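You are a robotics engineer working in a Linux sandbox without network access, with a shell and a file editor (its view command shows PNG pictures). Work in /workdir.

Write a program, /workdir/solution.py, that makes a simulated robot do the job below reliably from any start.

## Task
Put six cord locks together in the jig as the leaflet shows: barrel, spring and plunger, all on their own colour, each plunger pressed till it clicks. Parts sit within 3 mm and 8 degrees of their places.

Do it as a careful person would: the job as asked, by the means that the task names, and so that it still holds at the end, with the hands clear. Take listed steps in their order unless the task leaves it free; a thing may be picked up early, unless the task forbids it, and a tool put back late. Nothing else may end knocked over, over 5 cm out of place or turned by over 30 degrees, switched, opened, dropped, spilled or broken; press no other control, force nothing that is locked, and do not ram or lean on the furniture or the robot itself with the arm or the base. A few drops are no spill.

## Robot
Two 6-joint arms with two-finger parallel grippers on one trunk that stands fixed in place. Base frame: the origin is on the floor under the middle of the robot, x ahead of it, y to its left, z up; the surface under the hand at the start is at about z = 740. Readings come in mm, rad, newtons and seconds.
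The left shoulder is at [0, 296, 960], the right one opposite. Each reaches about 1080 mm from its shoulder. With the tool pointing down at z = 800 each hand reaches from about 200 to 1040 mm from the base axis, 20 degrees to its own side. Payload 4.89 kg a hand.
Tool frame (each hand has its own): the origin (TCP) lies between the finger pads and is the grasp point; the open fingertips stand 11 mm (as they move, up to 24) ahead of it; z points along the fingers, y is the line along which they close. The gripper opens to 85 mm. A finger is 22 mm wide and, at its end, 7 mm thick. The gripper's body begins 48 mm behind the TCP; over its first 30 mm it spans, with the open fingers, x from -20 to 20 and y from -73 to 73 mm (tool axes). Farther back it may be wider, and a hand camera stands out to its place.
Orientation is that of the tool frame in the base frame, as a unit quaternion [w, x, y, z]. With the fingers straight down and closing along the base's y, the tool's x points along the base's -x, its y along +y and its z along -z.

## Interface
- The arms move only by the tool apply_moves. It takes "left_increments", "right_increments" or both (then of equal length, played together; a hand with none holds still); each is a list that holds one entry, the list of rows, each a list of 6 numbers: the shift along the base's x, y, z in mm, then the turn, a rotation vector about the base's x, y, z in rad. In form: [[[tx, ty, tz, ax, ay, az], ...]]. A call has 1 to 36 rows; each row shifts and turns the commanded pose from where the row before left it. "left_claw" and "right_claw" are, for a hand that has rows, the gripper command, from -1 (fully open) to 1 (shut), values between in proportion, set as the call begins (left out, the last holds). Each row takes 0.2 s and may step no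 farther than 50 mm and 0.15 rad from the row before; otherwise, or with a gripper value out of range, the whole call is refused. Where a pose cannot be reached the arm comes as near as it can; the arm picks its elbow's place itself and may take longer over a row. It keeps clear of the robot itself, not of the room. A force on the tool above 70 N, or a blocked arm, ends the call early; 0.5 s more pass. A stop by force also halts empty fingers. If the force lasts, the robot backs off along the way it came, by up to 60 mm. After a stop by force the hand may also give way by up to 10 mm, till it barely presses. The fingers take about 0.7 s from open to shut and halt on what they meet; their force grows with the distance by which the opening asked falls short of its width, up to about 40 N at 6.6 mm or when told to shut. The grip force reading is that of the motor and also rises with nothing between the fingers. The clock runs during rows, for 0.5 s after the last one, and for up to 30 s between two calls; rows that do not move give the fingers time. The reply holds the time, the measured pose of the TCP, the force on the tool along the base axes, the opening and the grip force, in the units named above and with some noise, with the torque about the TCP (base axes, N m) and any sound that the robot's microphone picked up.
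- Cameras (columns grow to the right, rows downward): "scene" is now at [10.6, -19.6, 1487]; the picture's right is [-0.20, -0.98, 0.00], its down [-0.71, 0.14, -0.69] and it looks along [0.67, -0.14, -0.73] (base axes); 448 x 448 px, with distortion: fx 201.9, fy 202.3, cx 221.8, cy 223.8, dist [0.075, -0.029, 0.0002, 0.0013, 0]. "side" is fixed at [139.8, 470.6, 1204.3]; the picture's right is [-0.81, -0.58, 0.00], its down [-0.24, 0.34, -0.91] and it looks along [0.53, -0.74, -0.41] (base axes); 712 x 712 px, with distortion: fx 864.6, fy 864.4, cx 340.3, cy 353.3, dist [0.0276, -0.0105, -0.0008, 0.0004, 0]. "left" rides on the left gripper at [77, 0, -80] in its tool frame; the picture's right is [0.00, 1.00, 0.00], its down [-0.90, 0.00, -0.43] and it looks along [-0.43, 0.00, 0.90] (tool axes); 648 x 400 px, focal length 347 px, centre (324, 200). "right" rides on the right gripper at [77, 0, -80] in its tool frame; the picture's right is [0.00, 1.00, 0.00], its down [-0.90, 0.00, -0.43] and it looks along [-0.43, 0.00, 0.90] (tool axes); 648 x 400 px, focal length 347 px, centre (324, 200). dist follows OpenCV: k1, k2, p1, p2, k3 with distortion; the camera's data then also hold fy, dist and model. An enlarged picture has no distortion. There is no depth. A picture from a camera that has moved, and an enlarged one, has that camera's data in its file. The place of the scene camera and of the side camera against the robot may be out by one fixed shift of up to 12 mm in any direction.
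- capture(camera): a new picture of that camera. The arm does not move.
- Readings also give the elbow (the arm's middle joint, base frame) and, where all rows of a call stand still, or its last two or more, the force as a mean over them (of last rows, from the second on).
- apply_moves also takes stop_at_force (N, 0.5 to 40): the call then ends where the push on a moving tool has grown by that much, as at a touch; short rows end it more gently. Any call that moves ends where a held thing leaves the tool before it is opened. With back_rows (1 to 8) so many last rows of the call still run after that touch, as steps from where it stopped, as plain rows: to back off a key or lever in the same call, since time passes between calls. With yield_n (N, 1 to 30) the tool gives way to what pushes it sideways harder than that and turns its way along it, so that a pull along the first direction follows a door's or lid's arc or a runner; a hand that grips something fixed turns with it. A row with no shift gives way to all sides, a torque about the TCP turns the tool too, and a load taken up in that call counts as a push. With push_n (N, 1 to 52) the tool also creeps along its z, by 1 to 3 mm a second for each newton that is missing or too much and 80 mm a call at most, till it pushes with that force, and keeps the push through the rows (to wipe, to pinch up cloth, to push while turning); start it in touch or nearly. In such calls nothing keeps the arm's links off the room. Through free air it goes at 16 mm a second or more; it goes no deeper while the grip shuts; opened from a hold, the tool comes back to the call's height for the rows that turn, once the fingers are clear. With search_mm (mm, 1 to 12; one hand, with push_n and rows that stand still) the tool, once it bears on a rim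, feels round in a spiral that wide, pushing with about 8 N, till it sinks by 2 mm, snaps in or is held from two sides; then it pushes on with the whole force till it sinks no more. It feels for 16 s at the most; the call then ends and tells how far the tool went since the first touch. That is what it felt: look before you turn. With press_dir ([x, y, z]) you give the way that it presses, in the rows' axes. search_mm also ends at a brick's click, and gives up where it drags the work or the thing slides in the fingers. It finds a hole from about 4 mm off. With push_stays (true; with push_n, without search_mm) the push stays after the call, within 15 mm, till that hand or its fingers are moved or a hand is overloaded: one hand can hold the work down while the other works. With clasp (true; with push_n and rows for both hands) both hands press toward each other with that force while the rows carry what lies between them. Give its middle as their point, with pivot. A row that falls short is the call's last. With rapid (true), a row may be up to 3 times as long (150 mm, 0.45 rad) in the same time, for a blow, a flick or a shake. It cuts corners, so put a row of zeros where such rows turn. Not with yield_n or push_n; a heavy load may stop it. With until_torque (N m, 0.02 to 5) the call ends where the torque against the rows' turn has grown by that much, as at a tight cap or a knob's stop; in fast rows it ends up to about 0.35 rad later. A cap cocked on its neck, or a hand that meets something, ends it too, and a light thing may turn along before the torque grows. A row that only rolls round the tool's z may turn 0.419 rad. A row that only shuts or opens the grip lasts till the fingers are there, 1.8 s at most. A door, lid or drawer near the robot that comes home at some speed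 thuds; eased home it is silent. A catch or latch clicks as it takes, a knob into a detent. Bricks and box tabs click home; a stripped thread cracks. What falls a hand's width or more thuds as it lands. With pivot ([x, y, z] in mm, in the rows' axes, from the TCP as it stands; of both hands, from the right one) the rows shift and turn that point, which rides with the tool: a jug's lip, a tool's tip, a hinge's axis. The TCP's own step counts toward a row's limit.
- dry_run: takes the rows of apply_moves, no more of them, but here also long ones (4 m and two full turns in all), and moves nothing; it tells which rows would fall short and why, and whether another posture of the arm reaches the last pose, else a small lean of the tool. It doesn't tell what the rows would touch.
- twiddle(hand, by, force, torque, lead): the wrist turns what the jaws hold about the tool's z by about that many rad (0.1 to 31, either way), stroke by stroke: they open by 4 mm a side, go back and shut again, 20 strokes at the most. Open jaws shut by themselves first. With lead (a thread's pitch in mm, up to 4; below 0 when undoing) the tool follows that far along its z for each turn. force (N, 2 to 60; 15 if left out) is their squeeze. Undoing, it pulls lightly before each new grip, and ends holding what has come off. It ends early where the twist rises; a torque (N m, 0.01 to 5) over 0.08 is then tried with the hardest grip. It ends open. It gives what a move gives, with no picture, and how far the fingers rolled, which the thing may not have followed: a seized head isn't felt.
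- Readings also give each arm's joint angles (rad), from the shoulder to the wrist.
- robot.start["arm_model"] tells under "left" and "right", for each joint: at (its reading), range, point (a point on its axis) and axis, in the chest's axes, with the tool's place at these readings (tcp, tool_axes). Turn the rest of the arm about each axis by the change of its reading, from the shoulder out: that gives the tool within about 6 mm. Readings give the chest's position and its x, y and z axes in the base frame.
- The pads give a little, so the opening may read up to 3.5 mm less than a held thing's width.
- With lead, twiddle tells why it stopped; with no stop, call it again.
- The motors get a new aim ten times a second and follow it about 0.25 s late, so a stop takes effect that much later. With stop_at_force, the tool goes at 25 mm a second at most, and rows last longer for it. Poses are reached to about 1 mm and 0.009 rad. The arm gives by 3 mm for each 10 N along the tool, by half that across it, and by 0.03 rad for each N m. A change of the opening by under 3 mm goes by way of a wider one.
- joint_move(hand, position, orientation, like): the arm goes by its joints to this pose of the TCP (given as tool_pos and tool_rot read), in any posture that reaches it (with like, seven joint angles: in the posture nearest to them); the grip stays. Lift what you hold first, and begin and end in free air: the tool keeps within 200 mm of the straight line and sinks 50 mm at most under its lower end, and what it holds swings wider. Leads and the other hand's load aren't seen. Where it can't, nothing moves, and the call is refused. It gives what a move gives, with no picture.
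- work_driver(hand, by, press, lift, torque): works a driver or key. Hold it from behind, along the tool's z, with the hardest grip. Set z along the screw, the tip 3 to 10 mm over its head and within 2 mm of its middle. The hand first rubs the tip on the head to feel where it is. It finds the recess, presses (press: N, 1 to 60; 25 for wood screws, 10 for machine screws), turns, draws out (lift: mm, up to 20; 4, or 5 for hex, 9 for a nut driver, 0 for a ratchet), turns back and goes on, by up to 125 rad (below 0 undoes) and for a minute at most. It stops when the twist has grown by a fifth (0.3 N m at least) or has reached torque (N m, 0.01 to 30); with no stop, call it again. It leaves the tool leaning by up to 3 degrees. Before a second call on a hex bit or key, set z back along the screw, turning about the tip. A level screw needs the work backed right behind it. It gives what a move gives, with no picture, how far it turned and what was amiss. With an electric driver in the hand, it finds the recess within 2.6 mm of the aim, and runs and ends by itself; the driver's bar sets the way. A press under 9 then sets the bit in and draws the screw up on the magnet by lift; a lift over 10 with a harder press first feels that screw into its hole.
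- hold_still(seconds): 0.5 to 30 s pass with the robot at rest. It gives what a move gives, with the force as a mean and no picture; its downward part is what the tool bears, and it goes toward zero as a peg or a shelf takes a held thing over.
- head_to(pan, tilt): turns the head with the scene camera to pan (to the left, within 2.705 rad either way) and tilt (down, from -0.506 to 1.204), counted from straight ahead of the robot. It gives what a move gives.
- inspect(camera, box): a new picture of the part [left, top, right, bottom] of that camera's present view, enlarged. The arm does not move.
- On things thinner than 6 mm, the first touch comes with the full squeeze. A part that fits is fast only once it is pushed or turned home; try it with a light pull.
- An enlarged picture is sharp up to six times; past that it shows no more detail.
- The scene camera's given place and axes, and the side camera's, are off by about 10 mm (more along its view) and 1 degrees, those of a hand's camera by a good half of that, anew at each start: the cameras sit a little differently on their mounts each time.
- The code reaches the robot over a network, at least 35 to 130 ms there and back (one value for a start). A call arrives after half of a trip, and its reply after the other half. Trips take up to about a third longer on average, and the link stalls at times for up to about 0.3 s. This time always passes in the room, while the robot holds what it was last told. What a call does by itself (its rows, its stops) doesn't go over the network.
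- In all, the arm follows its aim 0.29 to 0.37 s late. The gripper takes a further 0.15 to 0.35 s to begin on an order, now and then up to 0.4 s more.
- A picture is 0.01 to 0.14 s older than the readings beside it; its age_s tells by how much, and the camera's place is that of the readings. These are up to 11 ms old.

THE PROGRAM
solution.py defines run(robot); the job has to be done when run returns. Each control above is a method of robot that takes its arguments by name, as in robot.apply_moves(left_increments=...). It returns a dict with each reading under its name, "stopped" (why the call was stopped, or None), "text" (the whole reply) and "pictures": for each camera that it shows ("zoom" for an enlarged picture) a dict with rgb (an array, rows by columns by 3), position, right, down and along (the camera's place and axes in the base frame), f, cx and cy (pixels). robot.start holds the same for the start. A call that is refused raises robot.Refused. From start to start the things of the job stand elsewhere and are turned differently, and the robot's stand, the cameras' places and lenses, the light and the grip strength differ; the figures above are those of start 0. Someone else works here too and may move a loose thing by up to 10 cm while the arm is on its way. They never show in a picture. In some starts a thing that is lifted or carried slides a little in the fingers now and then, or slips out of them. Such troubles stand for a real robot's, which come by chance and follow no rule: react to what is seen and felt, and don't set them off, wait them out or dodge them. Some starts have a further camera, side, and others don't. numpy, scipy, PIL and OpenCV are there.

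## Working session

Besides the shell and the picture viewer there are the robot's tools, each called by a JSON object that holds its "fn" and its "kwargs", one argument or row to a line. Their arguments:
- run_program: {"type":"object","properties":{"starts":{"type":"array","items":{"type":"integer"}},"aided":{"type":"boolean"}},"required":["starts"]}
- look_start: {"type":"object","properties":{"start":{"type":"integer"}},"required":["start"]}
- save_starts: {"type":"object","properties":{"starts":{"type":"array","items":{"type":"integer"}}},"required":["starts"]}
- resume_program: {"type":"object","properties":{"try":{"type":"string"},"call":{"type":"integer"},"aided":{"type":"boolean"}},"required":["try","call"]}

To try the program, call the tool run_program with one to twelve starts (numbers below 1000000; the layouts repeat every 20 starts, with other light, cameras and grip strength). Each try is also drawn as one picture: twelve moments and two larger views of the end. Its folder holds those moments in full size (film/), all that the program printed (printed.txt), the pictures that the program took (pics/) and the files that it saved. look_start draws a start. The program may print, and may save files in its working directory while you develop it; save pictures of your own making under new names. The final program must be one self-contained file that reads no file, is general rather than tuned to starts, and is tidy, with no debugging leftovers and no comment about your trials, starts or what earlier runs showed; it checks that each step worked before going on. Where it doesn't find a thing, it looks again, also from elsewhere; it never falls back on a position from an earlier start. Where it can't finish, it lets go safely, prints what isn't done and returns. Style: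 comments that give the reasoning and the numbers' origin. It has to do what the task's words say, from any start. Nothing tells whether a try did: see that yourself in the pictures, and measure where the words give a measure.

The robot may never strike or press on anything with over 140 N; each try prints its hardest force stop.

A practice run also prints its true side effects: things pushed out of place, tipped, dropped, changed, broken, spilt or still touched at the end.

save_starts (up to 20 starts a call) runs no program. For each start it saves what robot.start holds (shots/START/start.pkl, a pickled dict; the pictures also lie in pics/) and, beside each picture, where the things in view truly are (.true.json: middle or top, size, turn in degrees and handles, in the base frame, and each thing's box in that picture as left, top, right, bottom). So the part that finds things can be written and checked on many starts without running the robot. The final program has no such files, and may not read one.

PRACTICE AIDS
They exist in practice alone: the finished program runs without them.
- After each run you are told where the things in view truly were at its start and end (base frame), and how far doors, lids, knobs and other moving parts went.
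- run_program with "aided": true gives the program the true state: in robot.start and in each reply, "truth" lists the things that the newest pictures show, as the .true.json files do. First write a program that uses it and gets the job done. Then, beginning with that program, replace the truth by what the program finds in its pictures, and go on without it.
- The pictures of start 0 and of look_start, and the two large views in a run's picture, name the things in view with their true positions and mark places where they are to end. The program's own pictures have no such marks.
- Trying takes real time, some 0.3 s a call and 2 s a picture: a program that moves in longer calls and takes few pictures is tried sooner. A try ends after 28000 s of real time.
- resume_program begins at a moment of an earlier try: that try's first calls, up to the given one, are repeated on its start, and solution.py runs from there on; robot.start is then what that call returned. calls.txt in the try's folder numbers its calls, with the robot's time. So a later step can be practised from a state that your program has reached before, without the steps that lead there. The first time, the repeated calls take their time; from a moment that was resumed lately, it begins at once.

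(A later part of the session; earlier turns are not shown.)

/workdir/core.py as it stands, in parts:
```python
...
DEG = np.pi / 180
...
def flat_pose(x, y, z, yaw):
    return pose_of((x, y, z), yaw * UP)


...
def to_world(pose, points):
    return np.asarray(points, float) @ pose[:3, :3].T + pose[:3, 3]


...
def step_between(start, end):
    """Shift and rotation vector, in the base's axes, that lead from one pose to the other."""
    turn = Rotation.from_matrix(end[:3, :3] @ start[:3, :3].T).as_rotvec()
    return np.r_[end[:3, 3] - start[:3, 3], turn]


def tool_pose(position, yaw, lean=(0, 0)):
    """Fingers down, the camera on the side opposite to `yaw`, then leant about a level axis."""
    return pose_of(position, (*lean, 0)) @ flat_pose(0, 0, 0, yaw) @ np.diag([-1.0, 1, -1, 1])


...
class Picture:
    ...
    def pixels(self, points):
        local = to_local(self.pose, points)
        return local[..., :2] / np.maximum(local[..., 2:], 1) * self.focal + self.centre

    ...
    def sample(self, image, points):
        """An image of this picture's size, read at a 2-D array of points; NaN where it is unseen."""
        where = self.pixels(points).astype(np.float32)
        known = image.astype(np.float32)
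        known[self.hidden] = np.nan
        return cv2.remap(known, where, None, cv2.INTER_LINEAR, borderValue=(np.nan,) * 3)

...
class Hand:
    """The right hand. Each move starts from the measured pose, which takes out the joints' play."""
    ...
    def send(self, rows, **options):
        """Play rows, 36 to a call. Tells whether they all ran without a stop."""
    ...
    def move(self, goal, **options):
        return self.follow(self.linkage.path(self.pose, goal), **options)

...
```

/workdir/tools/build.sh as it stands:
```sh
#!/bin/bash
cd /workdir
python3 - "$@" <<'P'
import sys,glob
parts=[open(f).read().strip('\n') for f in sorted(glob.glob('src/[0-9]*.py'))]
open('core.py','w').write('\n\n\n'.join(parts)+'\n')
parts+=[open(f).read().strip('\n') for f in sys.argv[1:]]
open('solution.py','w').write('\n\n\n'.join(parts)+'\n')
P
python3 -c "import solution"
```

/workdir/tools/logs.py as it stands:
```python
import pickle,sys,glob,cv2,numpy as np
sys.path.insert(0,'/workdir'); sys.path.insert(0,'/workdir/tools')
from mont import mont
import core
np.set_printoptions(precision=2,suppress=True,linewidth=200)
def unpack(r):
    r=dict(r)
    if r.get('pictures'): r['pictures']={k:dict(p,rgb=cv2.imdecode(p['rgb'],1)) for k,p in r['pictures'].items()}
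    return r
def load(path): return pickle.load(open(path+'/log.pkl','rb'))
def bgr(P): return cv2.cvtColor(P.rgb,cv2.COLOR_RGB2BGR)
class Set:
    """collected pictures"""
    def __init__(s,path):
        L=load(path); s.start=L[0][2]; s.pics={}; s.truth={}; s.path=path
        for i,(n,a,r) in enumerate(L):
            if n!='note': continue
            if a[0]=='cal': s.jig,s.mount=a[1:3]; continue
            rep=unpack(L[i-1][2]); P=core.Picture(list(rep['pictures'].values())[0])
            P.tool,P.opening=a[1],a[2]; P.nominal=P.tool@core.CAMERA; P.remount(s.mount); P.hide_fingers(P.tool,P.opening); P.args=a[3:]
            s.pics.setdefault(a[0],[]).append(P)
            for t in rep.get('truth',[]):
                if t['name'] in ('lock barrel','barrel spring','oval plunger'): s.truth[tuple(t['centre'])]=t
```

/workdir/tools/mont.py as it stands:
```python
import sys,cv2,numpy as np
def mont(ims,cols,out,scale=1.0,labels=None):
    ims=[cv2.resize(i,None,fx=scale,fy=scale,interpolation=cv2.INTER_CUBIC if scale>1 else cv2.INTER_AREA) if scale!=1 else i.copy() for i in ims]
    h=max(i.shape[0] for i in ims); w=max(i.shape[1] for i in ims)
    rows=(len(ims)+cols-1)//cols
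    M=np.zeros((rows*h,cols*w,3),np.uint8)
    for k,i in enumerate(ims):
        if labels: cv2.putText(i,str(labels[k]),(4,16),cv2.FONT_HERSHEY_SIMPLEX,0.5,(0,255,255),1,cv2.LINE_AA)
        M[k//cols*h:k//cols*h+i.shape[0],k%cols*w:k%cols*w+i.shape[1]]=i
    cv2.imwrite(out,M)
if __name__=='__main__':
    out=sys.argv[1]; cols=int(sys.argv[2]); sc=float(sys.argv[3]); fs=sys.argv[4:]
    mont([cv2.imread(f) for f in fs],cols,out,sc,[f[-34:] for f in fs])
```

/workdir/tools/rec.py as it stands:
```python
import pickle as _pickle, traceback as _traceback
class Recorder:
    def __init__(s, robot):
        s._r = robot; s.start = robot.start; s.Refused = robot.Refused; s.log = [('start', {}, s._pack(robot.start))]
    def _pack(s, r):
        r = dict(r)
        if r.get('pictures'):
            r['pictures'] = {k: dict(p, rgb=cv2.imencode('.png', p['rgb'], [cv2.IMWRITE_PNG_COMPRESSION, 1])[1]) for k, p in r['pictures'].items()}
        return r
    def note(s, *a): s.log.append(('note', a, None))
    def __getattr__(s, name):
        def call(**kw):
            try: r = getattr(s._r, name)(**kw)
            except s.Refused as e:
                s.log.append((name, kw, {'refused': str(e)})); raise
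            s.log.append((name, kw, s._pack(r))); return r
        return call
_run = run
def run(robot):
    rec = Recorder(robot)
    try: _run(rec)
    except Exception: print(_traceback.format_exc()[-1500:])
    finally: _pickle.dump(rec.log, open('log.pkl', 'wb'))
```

{"fn": "run_program", "kwargs": {
  "starts": [23],
  "aided": true
}}

```text
start 23: the program ran to its end; ended at 267 s after 153 calls; force stops 0; side effects: none; picture: runs/009_start23/film.png
truly, at the start (base frame, mm): lock barrel middle [667.0, 161.0, 758.0], turned -127.0 degrees; barrel spring middle [417.0, -409.0, 750.0], turned 69.0 degrees; lock barrel middle [464.0, 3.0, 758.0], turned -110.0 degrees; barrel spring middle [608.0, -94.0, 750.0], turned -51.0 degrees; lock barrel middle [445.0, -45.0, 758.0], turned -91.0 degrees; barrel spring middle [755.0, -412.0, 750.0], turned 1.0 degrees; lock barrel middle [599.0, 35.0, 762.0], turned -38.0 degrees; barrel spring middle [783.0, -23.0, 750.0], turned 169.0 degrees; lock barrel middle [766.0, -81.0, 758.0], turned 74.0 degrees; barrel spring middle [566.0, -283.0, 750.0], turned -78.0 degrees; lock barrel middle [423.0, -121.0, 758.0], turned -33.0 degrees; barrel spring middle [425.0, -328.0, 750.0], turned 49.0 degrees; oval plunger middle [741.0, -292.0, 754.0], turned 158.0 degrees; oval plunger middle [497.0, -527.0, 754.0], turned 177.0 degrees; oval plunger middle [419.0, -452.0, 754.0], turned -125.0 degrees; oval plunger middle [583.0, -247.0, 754.0], turned 65.0 degrees
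truly, at the end (base frame, mm): lock barrel middle [667.0, 161.0, 758.0], turned -127.0 degrees; barrel spring middle [417.0, -409.0, 750.0], turned 69.0 degrees; lock barrel middle [464.0, 3.0, 758.0], turned -110.0 degrees; barrel spring middle [608.0, -94.0, 750.0], turned -51.0 degrees; lock barrel middle [445.0, -45.0, 758.0], turned -91.0 degrees; barrel spring middle [755.0, -412.0, 750.0], turned 1.0 degrees; lock barrel middle [599.0, 35.0, 762.0], turned -38.0 degrees; barrel spring middle [783.0, -23.0, 750.0], turned 169.0 degrees; lock barrel middle [766.0, -81.0, 758.0], turned 74.0 degrees; barrel spring middle [566.0, -283.0, 750.0], turned -78.0 degrees; lock barrel middle [423.0, -121.0, 758.0], turned -33.0 degrees; barrel spring middle [425.0, -328.0, 750.0], turned 49.0 degrees; oval plunger middle [741.0, -292.0, 754.0], turned 158.0 degrees; oval plunger middle [497.0, -527.0, 754.0], turned 177.0 degrees; oval plunger middle [419.0, -452.0, 754.0], turned -125.0 degrees; oval plunger middle [583.0, -247.0, 754.0], turned 65.0 degrees
[-0.02  1.01  0.1   2.83 -2.83 -2.83]
  gain 0.7 [ 0.88 -0.19  0.    1.41 -4.24 -2.83]
  gain 0.7 [-0.42 -0.59  0.2  -4.24  7.07  7.07]
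  gain 0.7 [ 0.18 -0.69  1.    5.66  5.66 -2.83]
  gain 0.7 [ 0.98 -0.29  0.3   1.41 -4.24 -2.83]
  down [ 0.38  0.21  0.    1.41 -4.24 -2.83]
  down [-0.12 -0.69  0.3   1.41 -4.24 -2.83]
  down [ 0.28  0.51 -0.7   1.41 -4.24 -2.83]
  down [ 1.08  0.11 -0.2   1.41 -4.24 -2.83]
target 8 [-0.36 -0.3   0.2  11.32 -5.66  5.66]
  gain 0.5 [ 0.44  0.9  -0.1   0.   -2.83  5.66]
  gain 0.5 [ 0.34  0.9   1.1   0.   -2.83  5.66]
  gain 0.5 [-0.86  0.2  -0.1   0.   -2.83 -2.83]
  gain 0.5 [-0.86  0.2  -0.1   0.   -2.83 -2.83]
  gain 0.5 [-0.76  0.2   0.    1.41  4.24 -2.83]
  gain 0.5 [-0.06 -0.1   1.   -1.41 -1.41  5.66]
  down [ 0.34  0.5  -0.4  -0.   -0.    5.66]
  down [ 0.34  0.2   0.6  -0.   -0.    5.66]
  down [-0.36  1.6   0.7  -0.   -0.    5.66]
  down [-0.56  1.2   0.4  -0.   -0.    5.66]
target 9 [ 2.47  0.29  0.5  -1.41 -7.07 -2.83]
  gain 1.0 [-1.23  0.19  1.8   0.    2.83  2.83]
  gain 1.0 [-0.43  0.29 -1.5   0.    2.83  2.83]
  gain 1.0 [-0.13  0.19 -0.2   0.    2.83 -5.66]
  gain 1.0 [ 0.37 -0.11  1.5  -1.41 -4.24  2.83]
  gain 1.0 [-0.53  0.29 -0.9  -1.41 -4.24  2.83]
  gain 1.0 [-0.33  0.19  0.7   1.41  4.24 -5.66]
  down [-0.33  0.19  0.    1.41  4.24 -5.66]
  down [-0.43 -0.61  0.1   0.    2.83 -5.66]
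  down [ 0.37 -0.61  0.    1.41  4.24 -5.66]
  down [ 0.27 -0.51 -0.4   1.41  4.24 -5.66]
target 10 [-1.13 -0.3  -1.1  -0.   -2.83  1.41]
  gain 0.7 [-0.33 -0.2  -0.1  -1.41 -4.24 -2.83]
  gain 0.7 [-0.03 -0.1  -0.9   1.41  4.24 -2.83]
  gain 0.7 [-0.13 -0.1  -0.1   0.    2.83 -2.83]
  gain 0.7 [-0.43 -0.2  -0.4   0.   -2.83  7.07]
  gain 0.7 [-0.43 -0.2  -0.3  -1.41 -1.41  7.07]
  gain 0.7 [ 0.67  0.6  -0.1  -0.   -2.83 -1.41]
  down [ 0.57  0.4  -1.   -0.   -2.83 -1.41]
  down [ 0.87  0.4  -0.5  -1.41 -1.41 -1.41]
  down [ 0.67  0.8   0.6  -0.   -2.83 -1.41]
  down [ 0.47 -0.4   1.3  -0.   -2.83 -1.41]
target 11 [ 0.87 -3.1   1.6   5.66  8.49 -2.83]
  gain 0.5 [ 1.17 -1.4   0.5   4.24 -1.41 -0.  ]
  gain 0.5 [ 0.47  0.    0.3   4.24 -1.41 -0.  ]
  gain 0.5 [ 0.17 -1.1  -0.7  -2.83 -0.   -0.  ]
  gain 0.5 [-0.53  0.   -0.7  -2.83 -0.   -0.  ]
  gain 0.5 [ 1.27 -0.2  -0.5  -2.83 -0.   -0.  ]
  gain 0.5 [ 0.27 -0.7   0.7   4.24 -1.41 -0.  ]
  down [ 0.57  0.3   0.1   4.24 -1.41 -0.  ]
  down [-0.63  0.6  -0.2   4.24 -1.41 -0.  ]
  down [-0.83 -1.6   0.4   4.24 -1.41 -0.  ]
  down [-0.33  0.3   0.2   4.24 -1.41 -0.  ]
```

```bash
cd /workdir; sed -n 1,45p runs/009_start23/printed.txt | cut -c1-70
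```

```text
target 0 [-0.13 -0.73 -1.6  -1.41  1.41  2.83]
  hold [-0.13 -0.73 -1.6  -1.41  1.41  1.41]
  hold [-0.13 -0.73 -1.6  -1.41  1.41  1.41]
  hold [-0.13 -0.73 -1.6  -1.41  1.41  1.41]
  gain 1.0 [-0.33  0.17  0.4  -1.41  1.41  1.41]
  gain 1.0 [-0.23  0.17  0.4   7.07 -1.41  1.41]
  gain 1.0 [ 0.87  0.07 -0.6  -1.41  1.41 -7.07]
  gain 1.0 [-0.33 -0.63 -0.5  -1.41  1.41  1.41]
  gain 1.0 [-0.23  0.27 -0.4  -1.41  1.41  1.41]
  gain 1.0 [ 0.67  0.17  0.5  -1.41  1.41  1.41]
  down [ 0.87  0.07 -1.   -1.41  1.41  1.41]
  down [-0.43 -0.43 -0.3   5.66 -8.49  2.83]
  down [-1.23  0.47  0.6   5.66 -8.49  2.83]
  down [-0.03  0.37  0.4   5.66 -8.49  2.83]
target 1 [-0.25  1.61  0.3   1.41 -4.24  2.83]
  hold [-0.25  1.71  0.3   1.41 -4.24  2.83]
  hold [-0.25  1.81  0.3   1.41 -4.24  2.83]
  hold [-0.25  1.81  0.3   1.41 -4.24  2.83]
  gain 0.7 [-0.35 -0.39  1.    2.83  5.65  1.41]
  gain 0.7 [ 0.75  0.71  0.    1.41 -4.24 -7.07]
  gain 0.7 [ 0.25 -0.29  0.1   1.41 -4.24  1.41]
  gain 0.7 [-0.35 -0.09  0.1   2.83  5.66  2.83]
  gain 0.7 [-0.55 -0.29 -1.   -7.07 -1.41  2.83]
  gain 0.7 [-0.65 -0.09  0.2   1.41 -4.24 -7.07]
  down [ 0.75 -0.69  0.    1.41 -4.24 -7.07]
  down [ 0.25 -0.19 -1.2   1.41 -4.24 -7.07]
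  down [-0.35  0.11 -0.4   1.41 -4.24 -7.07]
  down [-0.55  0.01  0.4   1.41 -4.24 -7.07]
target 2 [-1.28 -0.87  0.9   7.07 -4.24  2.83]
  hold [-1.58 -0.47  0.8   5.66 -5.66  2.83]
  hold [-1.58 -0.47  0.8   5.66 -5.66  2.83]
  hold [-1.58 -0.47  0.8   5.66 -5.66  2.83]
  gain 0.5 [ 0.52  0.03  0.9  -4.24 -4.24  2.83]
  gain 0.5 [-0.48  0.33  0.1  -4.24 -4.24  2.83]
  gain 0.5 [ 0.92  0.93  0.1  -0.    5.65 -7.07]
  gain 0.5 [-0.48  0.33  0.3  -0.    5.65 -7.07]
  gain 0.5 [ 0.32 -0.07  0.3   4.24 -4.24  2.83]
  gain 0.5 [ 0.32  0.03  0.2  -4.24 -4.24  1.41]
  down [ 0.32  0.13  1.   -4.24 -4.24  1.41]
  down [-0.08 -0.87  0.5  -4.24 -4.24  1.41]
  down [ 0.62  1.33  0.9  -4.24 -4.24  1.41]
  down [ 1.42  0.83  0.5  -4.24 -4.24  1.41]
target 3 [-0.92 -0.73 -0.2  -2.83 -0.    2.83]
  gain 1.0 [ 0.48  0.17 -0.3  -2.83 -0.   -1.41]
  gain 1.0 [ 0.38  0.17  0.9   4.24 -1.41  0.  ]
```

```bash
cd /workdir; cat > tmp/p1.py <<'P'
def run(robot):
    np.set_printoptions(precision=1, suppress=True, linewidth=250)
    hand = Hand(robot)
    hand.move(tool_pose((650, -180, 880), 90 * DEG), rest=3)
    for name, row in (('x', (0.25, 0, 0, 0, 0, 0)), ('y', (0, 0.25, 0, 0, 0, 0)), ('z', (0, 0, -0.25, 0, 0, 0)), ('ay', (0, 0, 0, 0, 0.0015, 0))):
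        g = hand.pose; E = []
        for k in range(28):
            hand.send([np.array(row) * (1 if k < 18 else -1)]); E.append(step_between(g, hand.pose) * (1, 1, 1, 1000, 1000, 1000))
        E = np.array(E); print(name)
        for i in (0, 1, 2, 4): print('  ', ' '.join('%.1f' % v for v in E[:, i]))
P
tools/build.sh tmp/p1.py tools/rec.py
```

```text
(no output)
```

{"fn": "run_program", "kwargs": {
  "starts": [23],
  "aided": true
}}

```text
start 23: the program ran to its end; ended at 107 s after 113 calls; force stops 0; side effects: none; picture: runs/010_start23/film.png
truly, at the start (base frame, mm): lock barrel middle [667.0, 161.0, 758.0], turned -127.0 degrees; barrel spring middle [417.0, -409.0, 750.0], turned 69.0 degrees; lock barrel middle [464.0, 3.0, 758.0], turned -110.0 degrees; barrel spring middle [608.0, -94.0, 750.0], turned -51.0 degrees; lock barrel middle [445.0, -45.0, 758.0], turned -91.0 degrees; barrel spring middle [755.0, -412.0, 750.0], turned 1.0 degrees; lock barrel middle [599.0, 35.0, 762.0], turned -38.0 degrees; barrel spring middle [783.0, -23.0, 750.0], turned 169.0 degrees; lock barrel middle [766.0, -81.0, 758.0], turned 74.0 degrees; barrel spring middle [566.0, -283.0, 750.0], turned -78.0 degrees; lock barrel middle [423.0, -121.0, 758.0], turned -33.0 degrees; barrel spring middle [425.0, -328.0, 750.0], turned 49.0 degrees; oval plunger middle [741.0, -292.0, 754.0], turned 158.0 degrees; oval plunger middle [497.0, -527.0, 754.0], turned 177.0 degrees; oval plunger middle [419.0, -452.0, 754.0], turned -125.0 degrees; oval plunger middle [583.0, -247.0, 754.0], turned 65.0 degrees
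truly, at the end (base frame, mm): lock barrel middle [667.0, 161.0, 758.0], turned -127.0 degrees; barrel spring middle [417.0, -409.0, 750.0], turned 69.0 degrees; lock barrel middle [464.0, 3.0, 758.0], turned -110.0 degrees; barrel spring middle [608.0, -94.0, 750.0], turned -51.0 degrees; lock barrel middle [445.0, -45.0, 758.0], turned -91.0 degrees; barrel spring middle [755.0, -412.0, 750.0], turned 1.0 degrees; lock barrel middle [599.0, 35.0, 762.0], turned -38.0 degrees; barrel spring middle [783.0, -23.0, 750.0], turned 169.0 degrees; lock barrel middle [766.0, -81.0, 758.0], turned 74.0 degrees; barrel spring middle [566.0, -283.0, 750.0], turned -78.0 degrees; lock barrel middle [423.0, -121.0, 758.0], turned -33.0 degrees; barrel spring middle [425.0, -328.0, 750.0], turned 49.0 degrees; oval plunger middle [741.0, -292.0, 754.0], turned 158.0 degrees; oval plunger middle [497.0, -527.0, 754.0], turned 177.0 degrees; oval plunger middle [419.0, -452.0, 754.0], turned -125.0 degrees; oval plunger middle [583.0, -247.0, 754.0], turned 65.0 degrees
x
   -1.2 -1.3 -0.2 -0.3 -0.4 -0.2 0.6 0.6 1.8 0.9 0.7 0.7 1.9 2.1 2.1 2.9 3.0 2.2 2.1 2.1 2.1 1.8 1.0 1.0 1.0 1.0 0.0 0.0
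   -0.8 -0.8 -1.0 -0.9 -0.9 -1.2 -1.1 -1.1 -1.6 -0.3 -1.2 -1.2 -0.6 -0.6 -0.6 -0.8 -0.8 -0.5 -0.6 -0.6 -0.6 -1.5 -0.4 -0.4 -1.4 -1.3 -1.2 -1.2
   0.0 0.1 0.1 -0.7 -0.7 -2.0 -1.8 -1.8 -2.0 -2.0 -2.0 -1.9 -1.9 -1.0 -0.9 -0.9 -1.6 -1.9 -1.9 -1.9 -1.9 -1.7 -1.8 -1.8 -1.6 -1.5 -1.8 -1.7
   -0.0 1.4 1.4 0.0 0.0 0.0 1.4 0.0 1.4 0.0 -0.0 0.0 1.4 1.4 1.4 1.4 0.0 0.0 0.0 0.0 0.0 -0.0 0.0 0.0 -0.0 0.0 0.0 0.0
y
   0.0 0.0 0.0 0.3 -0.7 -0.8 0.2 0.2 0.4 1.5 0.8 0.8 0.4 0.4 0.4 0.5 0.8 0.8 0.8 0.8 0.8 -0.2 -0.4 -0.4 0.8 0.8 0.8 0.8
   0.0 0.0 0.0 1.0 1.0 1.3 0.9 0.9 2.1 1.7 2.9 2.9 1.9 1.9 1.8 1.8 2.9 2.9 2.9 2.9 2.9 2.1 2.4 2.4 1.8 1.9 1.9 1.9
   0.0 0.0 0.0 -1.0 -1.0 -0.2 0.1 0.1 -0.1 0.0 0.2 0.2 -1.0 -1.0 0.2 0.2 0.1 0.1 0.1 0.1 0.1 1.1 -0.1 -0.1 0.0 0.1 0.1 0.1
   0.0 0.0 0.0 0.0 0.0 0.0 1.4 0.0 1.4 1.4 0.0 0.0 -0.0 0.0 1.4 0.0 1.4 0.0 0.0 0.0 0.0 -0.0 0.0 0.0 1.4 0.0 0.0 0.0
z
   0.0 -1.1 -1.0 -0.9 -1.2 -1.2 -0.4 0.0 0.0 -0.1 0.2 0.2 -0.1 -0.1 -0.1 0.1 0.0 0.3 0.2 0.1 0.1 0.1 0.1 0.1 0.1 0.2 -0.7 -0.8
   0.0 0.4 0.4 0.4 -0.9 -0.8 -1.0 0.1 0.1 0.1 0.0 0.0 -1.1 -1.1 -1.1 0.1 -0.1 0.0 0.0 0.2 0.2 0.2 0.2 0.2 0.2 0.1 0.2 0.3
   0.0 0.0 -0.3 -0.9 -0.9 -0.9 -0.8 -1.9 -1.9 -1.9 -2.8 -2.8 -3.0 -3.8 -3.8 -3.6 -4.7 -3.8 -3.8 -2.9 -2.9 -2.9 -2.9 -2.9 -2.9 -1.7 -1.6 -0.7
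   0.0 0.0 0.0 0.0 -0.0 0.0 1.4 0.0 0.0 0.0 1.4 0.0 -0.0 1.4 0.0 0.0 1.4 0.0 0.0 0.0 0.0 0.0 0.0 0.0 0.0 0.0 0.0 1.4
ay
   0.1 1.0 -0.1 1.1 1.0 -0.3 -0.2 -0.2 -0.2 0.6 0.7 0.8 0.1 -0.2 -0.1 0.0 -0.1 -0.1 0.1 0.3 0.3 0.3 -0.2 0.0 0.1 0.1 0.1 0.1
   0.0 -0.3 -0.1 -0.3 -0.5 -1.1 -0.4 -0.4 -0.4 -1.4 -1.4 -1.3 -1.2 -1.0 -1.0 -1.0 -1.0 -1.3 -0.1 0.0 0.0 0.0 -0.3 -0.4 -0.4 -0.2 -0.2 -0.2
   0.1 0.1 -0.9 -1.0 -2.0 -1.8 -1.9 -1.9 -1.9 -1.9 -1.8 -1.0 -0.8 -1.7 -1.7 -1.7 -1.7 -0.7 -0.5 -1.7 -1.6 -1.6 -0.5 -1.6 -1.5 -0.2 -1.4 -1.2
   -1.4 0.0 -1.4 8.5 8.5 8.5 8.5 8.5 8.5 15.6 15.6 15.6 15.6 15.6 15.6 26.9 26.9 26.9 26.9 26.9 26.9 26.9 15.6 15.6 15.6 15.6 15.6 8.5
```

```bash
cd /workdir
python3 - <<'P'
import sys; sys.path.insert(0,'tools')
from logs import *
from core import *
ims=[];lab=[]
for path in sorted(glob.glob('runs/00[78]_*')):
    S=Set(path); P=S.pics['over'][1]
    def col(pts): return np.median(P.sample(P.rgb,to_world(S.jig,np.array(pts,float))[None])[0],0)
    plate=col([(u,v,16) for u in(-45,-12,12,45) for v in(-72,-26,26,72)]); wood=col([(u,v,0) for u in(-70,-62,62,70,90) for v in range(-80,81,10)])
    print(path,plate,wood,(wood/wood[0]),(plate/plate[0]),[col([(u,v+w,16) for u in(-5.3,5.3) for w in range(-15,16,3)]) for v in(-52,0,52)])
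    C=S.pics['close']; by={}
    for Q in C:
        t=S.truth[tuple(Q.args[0])]; by.setdefault(t['name'],[]).append(Q)
    for n,k in(('lock barrel',2),('barrel spring',4),('oval plunger',2)):
        for Q in by[n][::max(1,len(by[n])//k)+1-(k==4)*0][:k]:
            c=Q.pixels(Q.args[0]).astype(int); x=np.clip(c[0]-170,0,648-340); ims.append(bgr(Q)[30:370,x:x+340]); lab.append(path[-2:])
        while len(ims)%2: ims.append(ims[-1]*0); lab.append('')
mont(ims,10,'tmp/m.png',0.55,lab)
P
```

```text
runs/007_start29 [168.09 156.35 132.55] [116.27  79.88  44.56] [1.   0.69 0.38] [1.   0.93 0.79] [array([67.86, 61.12, 49.71], dtype=float32), array([ 89.33,  89.83, 104.78], dtype=float32), array([140.87,  88.03,  73.29], dtype=float32)]
runs/007_start31 [157.85 148.68 124.53] [118.56  83.56  47.35] [1.  0.7 0.4] [1.   0.94 0.79] [array([65.6 , 60.31, 49.17], dtype=float32), array([74.14, 74.62, 87.42], dtype=float32), array([136.42,  82.45,  65.84], dtype=float32)]
runs/008_start20 [151.19 147.42 123.01] [107.4   81.53  45.37] [1.   0.76 0.42] [1.   0.98 0.81] [array([54.79, 52.12, 41.36], dtype=float32), array([64.44, 69.62, 84.2 ], dtype=float32), array([115.57,  64.38,  51.33], dtype=float32)]
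runs/008_start23 [187.69 175.97 150.28] [138.89  95.39  53.02] [1.   0.69 0.38] [1.   0.94 0.8 ] [array([63.07, 57.96, 49.42], dtype=float32), array([ 59.96,  69.84, 101.38], dtype=float32), array([150.95,  61.76,  49.45], dtype=float32)]
runs/008_start25 [159.38 149.88 133.  ] [110.62  80.19  47.16] [1.   0.72 0.43] [1.   0.94 0.83] [array([76.46, 70.17, 62.47], dtype=float32), array([ 88.26,  88.35, 107.3 ], dtype=float32), array([131.3 ,  88.53,  78.75], dtype=float32)]
runs/008_start28 [157.25 143.68 120.2 ] [104.88  72.36  41.09] [1.   0.69 0.39] [1.   0.91 0.76] [array([65.73, 57.94, 46.08], dtype=float32), array([71.23, 70.58, 87.01], dtype=float32), array([124.63,  74.65,  61.09], dtype=float32)]
runs/008_start30 [161.13 157.11 141.97] [105.5   76.97  47.19] [1.   0.73 0.45] [1.   0.98 0.88] [array([45.22, 44.53, 41.04], dtype=float32), array([35.77, 47.07, 80.77], dtype=float32), array([122.88,  54.86,  48.69], dtype=float32)]
runs/008_start33 [155.2  147.89 127.37] [115.25  83.54  49.24] [1.   0.72 0.43] [1.   0.95 0.82] [array([53.34, 49.13, 39.57], dtype=float32), array([65.06, 68.13, 86.38], dtype=float32), array([117.6 ,  69.16,  57.62], dtype=float32)]
runs/008_start34 [163.81 157.5  135.99] [109.47  76.75  43.93] [1.  0.7 0.4] [1.   0.96 0.83] [array([68.15, 65.44, 56.14], dtype=float32), array([ 74.66,  79.89, 100.94], dtype=float32), array([131.38,  73.57,  62.26], dtype=float32)]
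runs/008_start35 [151.29 152.5  134.29] [108.66  85.31  49.77] [1.   0.79 0.46] [1.   1.01 0.89] [array([50.88, 51.32, 44.48], dtype=float32), array([59.13, 69.41, 93.35], dtype=float32), array([112.57,  66.69,  56.3 ], dtype=float32)]
```

View /workdir/tmp/m.png

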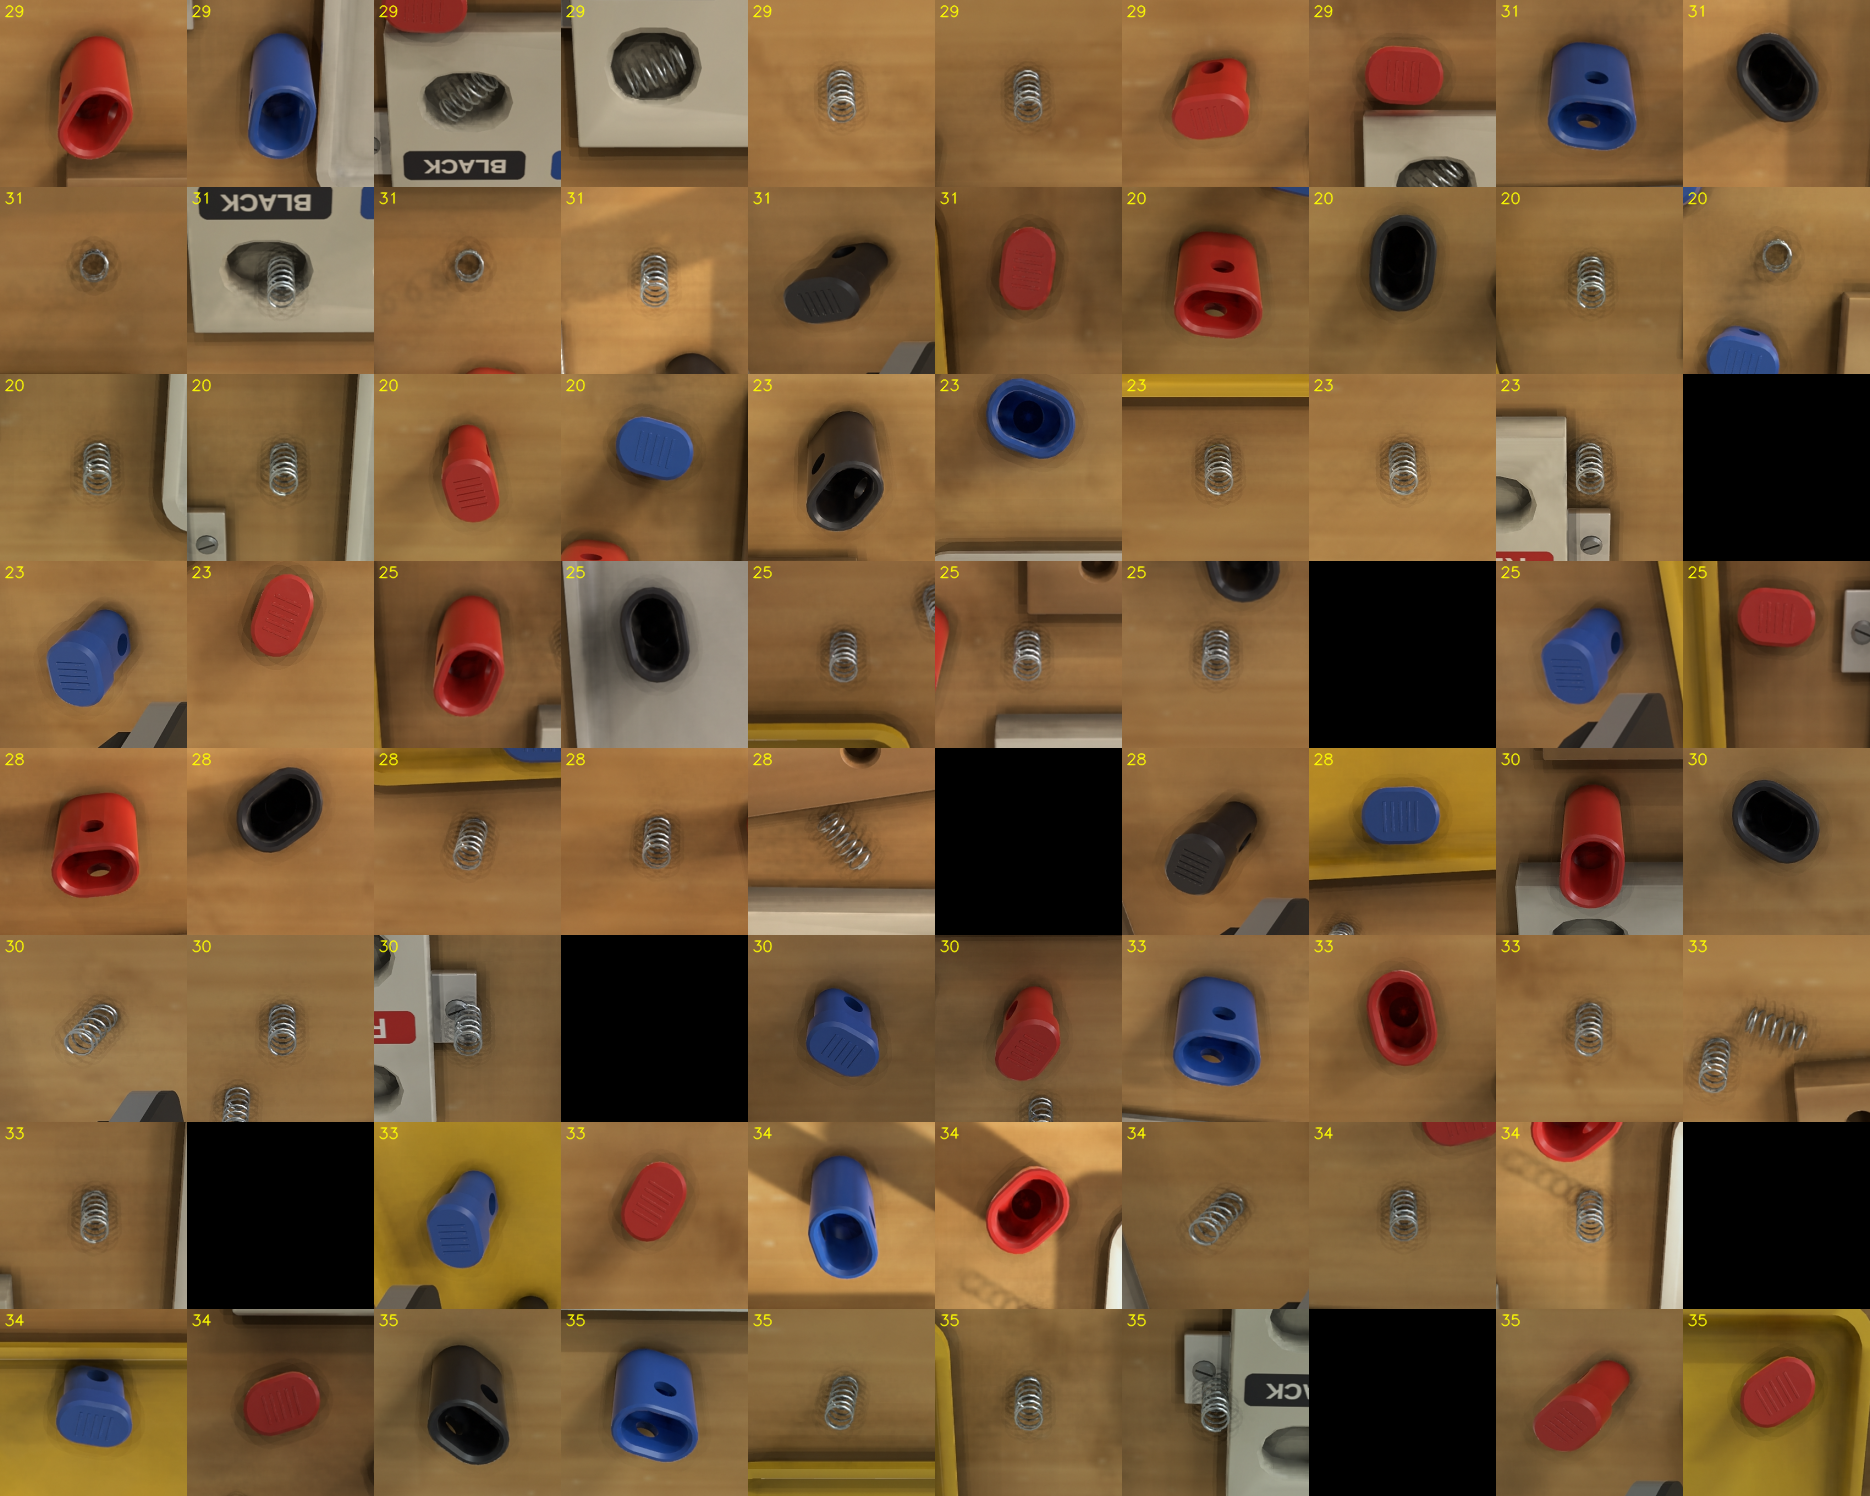

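```bash
cd /workdir; cat > tmp/stats.py <<'P'
import sys; sys.path.insert(0,'tools')
from logs import *
from core import *
def ring(l,w,z):
    a=np.linspace(0,2*np.pi,32,endpoint=False)+.01
    return np.c_[np.cos(a)*w/2+np.sign(np.cos(a))*(l-w)/2,np.sin(a)*w/2,np.full(32,z)]
SH={'lock barrel':[np.r_[ring(28,20,-18),ring(28,20,18)]],'oval plunger':[np.r_[ring(21,13,-14),ring(21,13,6)],np.r_[ring(25,17,6),ring(25,17,14)]]}
D={k:[] for k in('red','blue','black','out')}
for path in sorted(glob.glob('runs/00[78]_*')):
    S=Set(path); P=S.pics['over'][1]
    plate=np.median(P.sample(P.rgb,to_world(S.jig,np.array([(u,v,16) for u in(-45,-12,12,45) for v in(-72,-26,26,72)],float))[None])[0],0)
    for Q in S.pics['close']:
        t=S.truth[tuple(Q.args[0])]
        if t['name'] not in SH: continue
        def sil(t):
            m=np.zeros((400,648),np.uint8)
            for pts in SH[t['name']]: cv2.fillConvexPoly(m,cv2.convexHull(Q.pixels(to_world(flat_pose(*t['centre'],t['yaw']*DEG),pts)).astype(np.int32)),1)
            return m
        m=sil(t); d=cv2.distanceTransform(m,2,3); o=cv2.distanceTransform(1-m,2,3)
        oth=np.zeros_like(m)
        for u in S.truth.values():
            if u['name'] in SH and np.linalg.norm(np.subtract(u['centre'],t['centre']))<70: oth|=sil(u)
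        oo=cv2.distanceTransform(1-oth,2,3)
        im=cv2.GaussianBlur(Q.rgb.astype(np.float32),(0,0),1)*plate.mean()/plate
        im=(im+6); ref=np.median(im.max(2)); im/=ref
        ins=im[(d>5)&(d<14)&~Q.hidden]; out=im[(oo>6)&(o<25)&~Q.hidden]
        c=np.median(ins,0); k='red' if c[0]>1.8*c[1] else 'blue' if c[2]>1.4*c[0] else 'black'
        D[k].append(ins[::7]); D['out'].append(out[::11])
ims=[]
for f,rng in ((lambda v:(np.log(v[:,0]/v[:,1]),np.log(v[:,2]/v[:,0])),((-1,2),(-2,1.6))),(lambda v:(np.log(v[:,0]),np.log(v[:,2]/v[:,0])),((-3,1),(-2,1)))):
    H={k:np.log1p(np.histogram2d(*f(np.vstack(v)),bins=300,range=rng)[0]).T[::-1]*45 for k,v in D.items()}
    im=np.dstack([H['blue']+H['black'],H['out']*.8,H['red']+H['black']]).clip(0,255).astype(np.uint8); im=cv2.resize(im,None,fx=2.4,fy=2.4,interpolation=0)
    for x in np.arange(-3,2.1,.5):
        X=int((x-rng[0][0])/(rng[0][1]-rng[0][0])*720); Y=int((rng[1][1]-x)/(rng[1][1]-rng[1][0])*720)
        cv2.line(im,(X,0),(X,720),(70,70,70)); cv2.line(im,(0,Y),(720,Y),(70,70,70)); cv2.putText(im,str(x),(X,715),0,.4,(255,255,255)); cv2.putText(im,str(x),(0,Y),0,.4,(255,255,255))
    ims.append(im)
cv2.imwrite('tmp/m.png',np.hstack(ims))
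P
python3 tmp/stats.py
```

```text
(no output)
```

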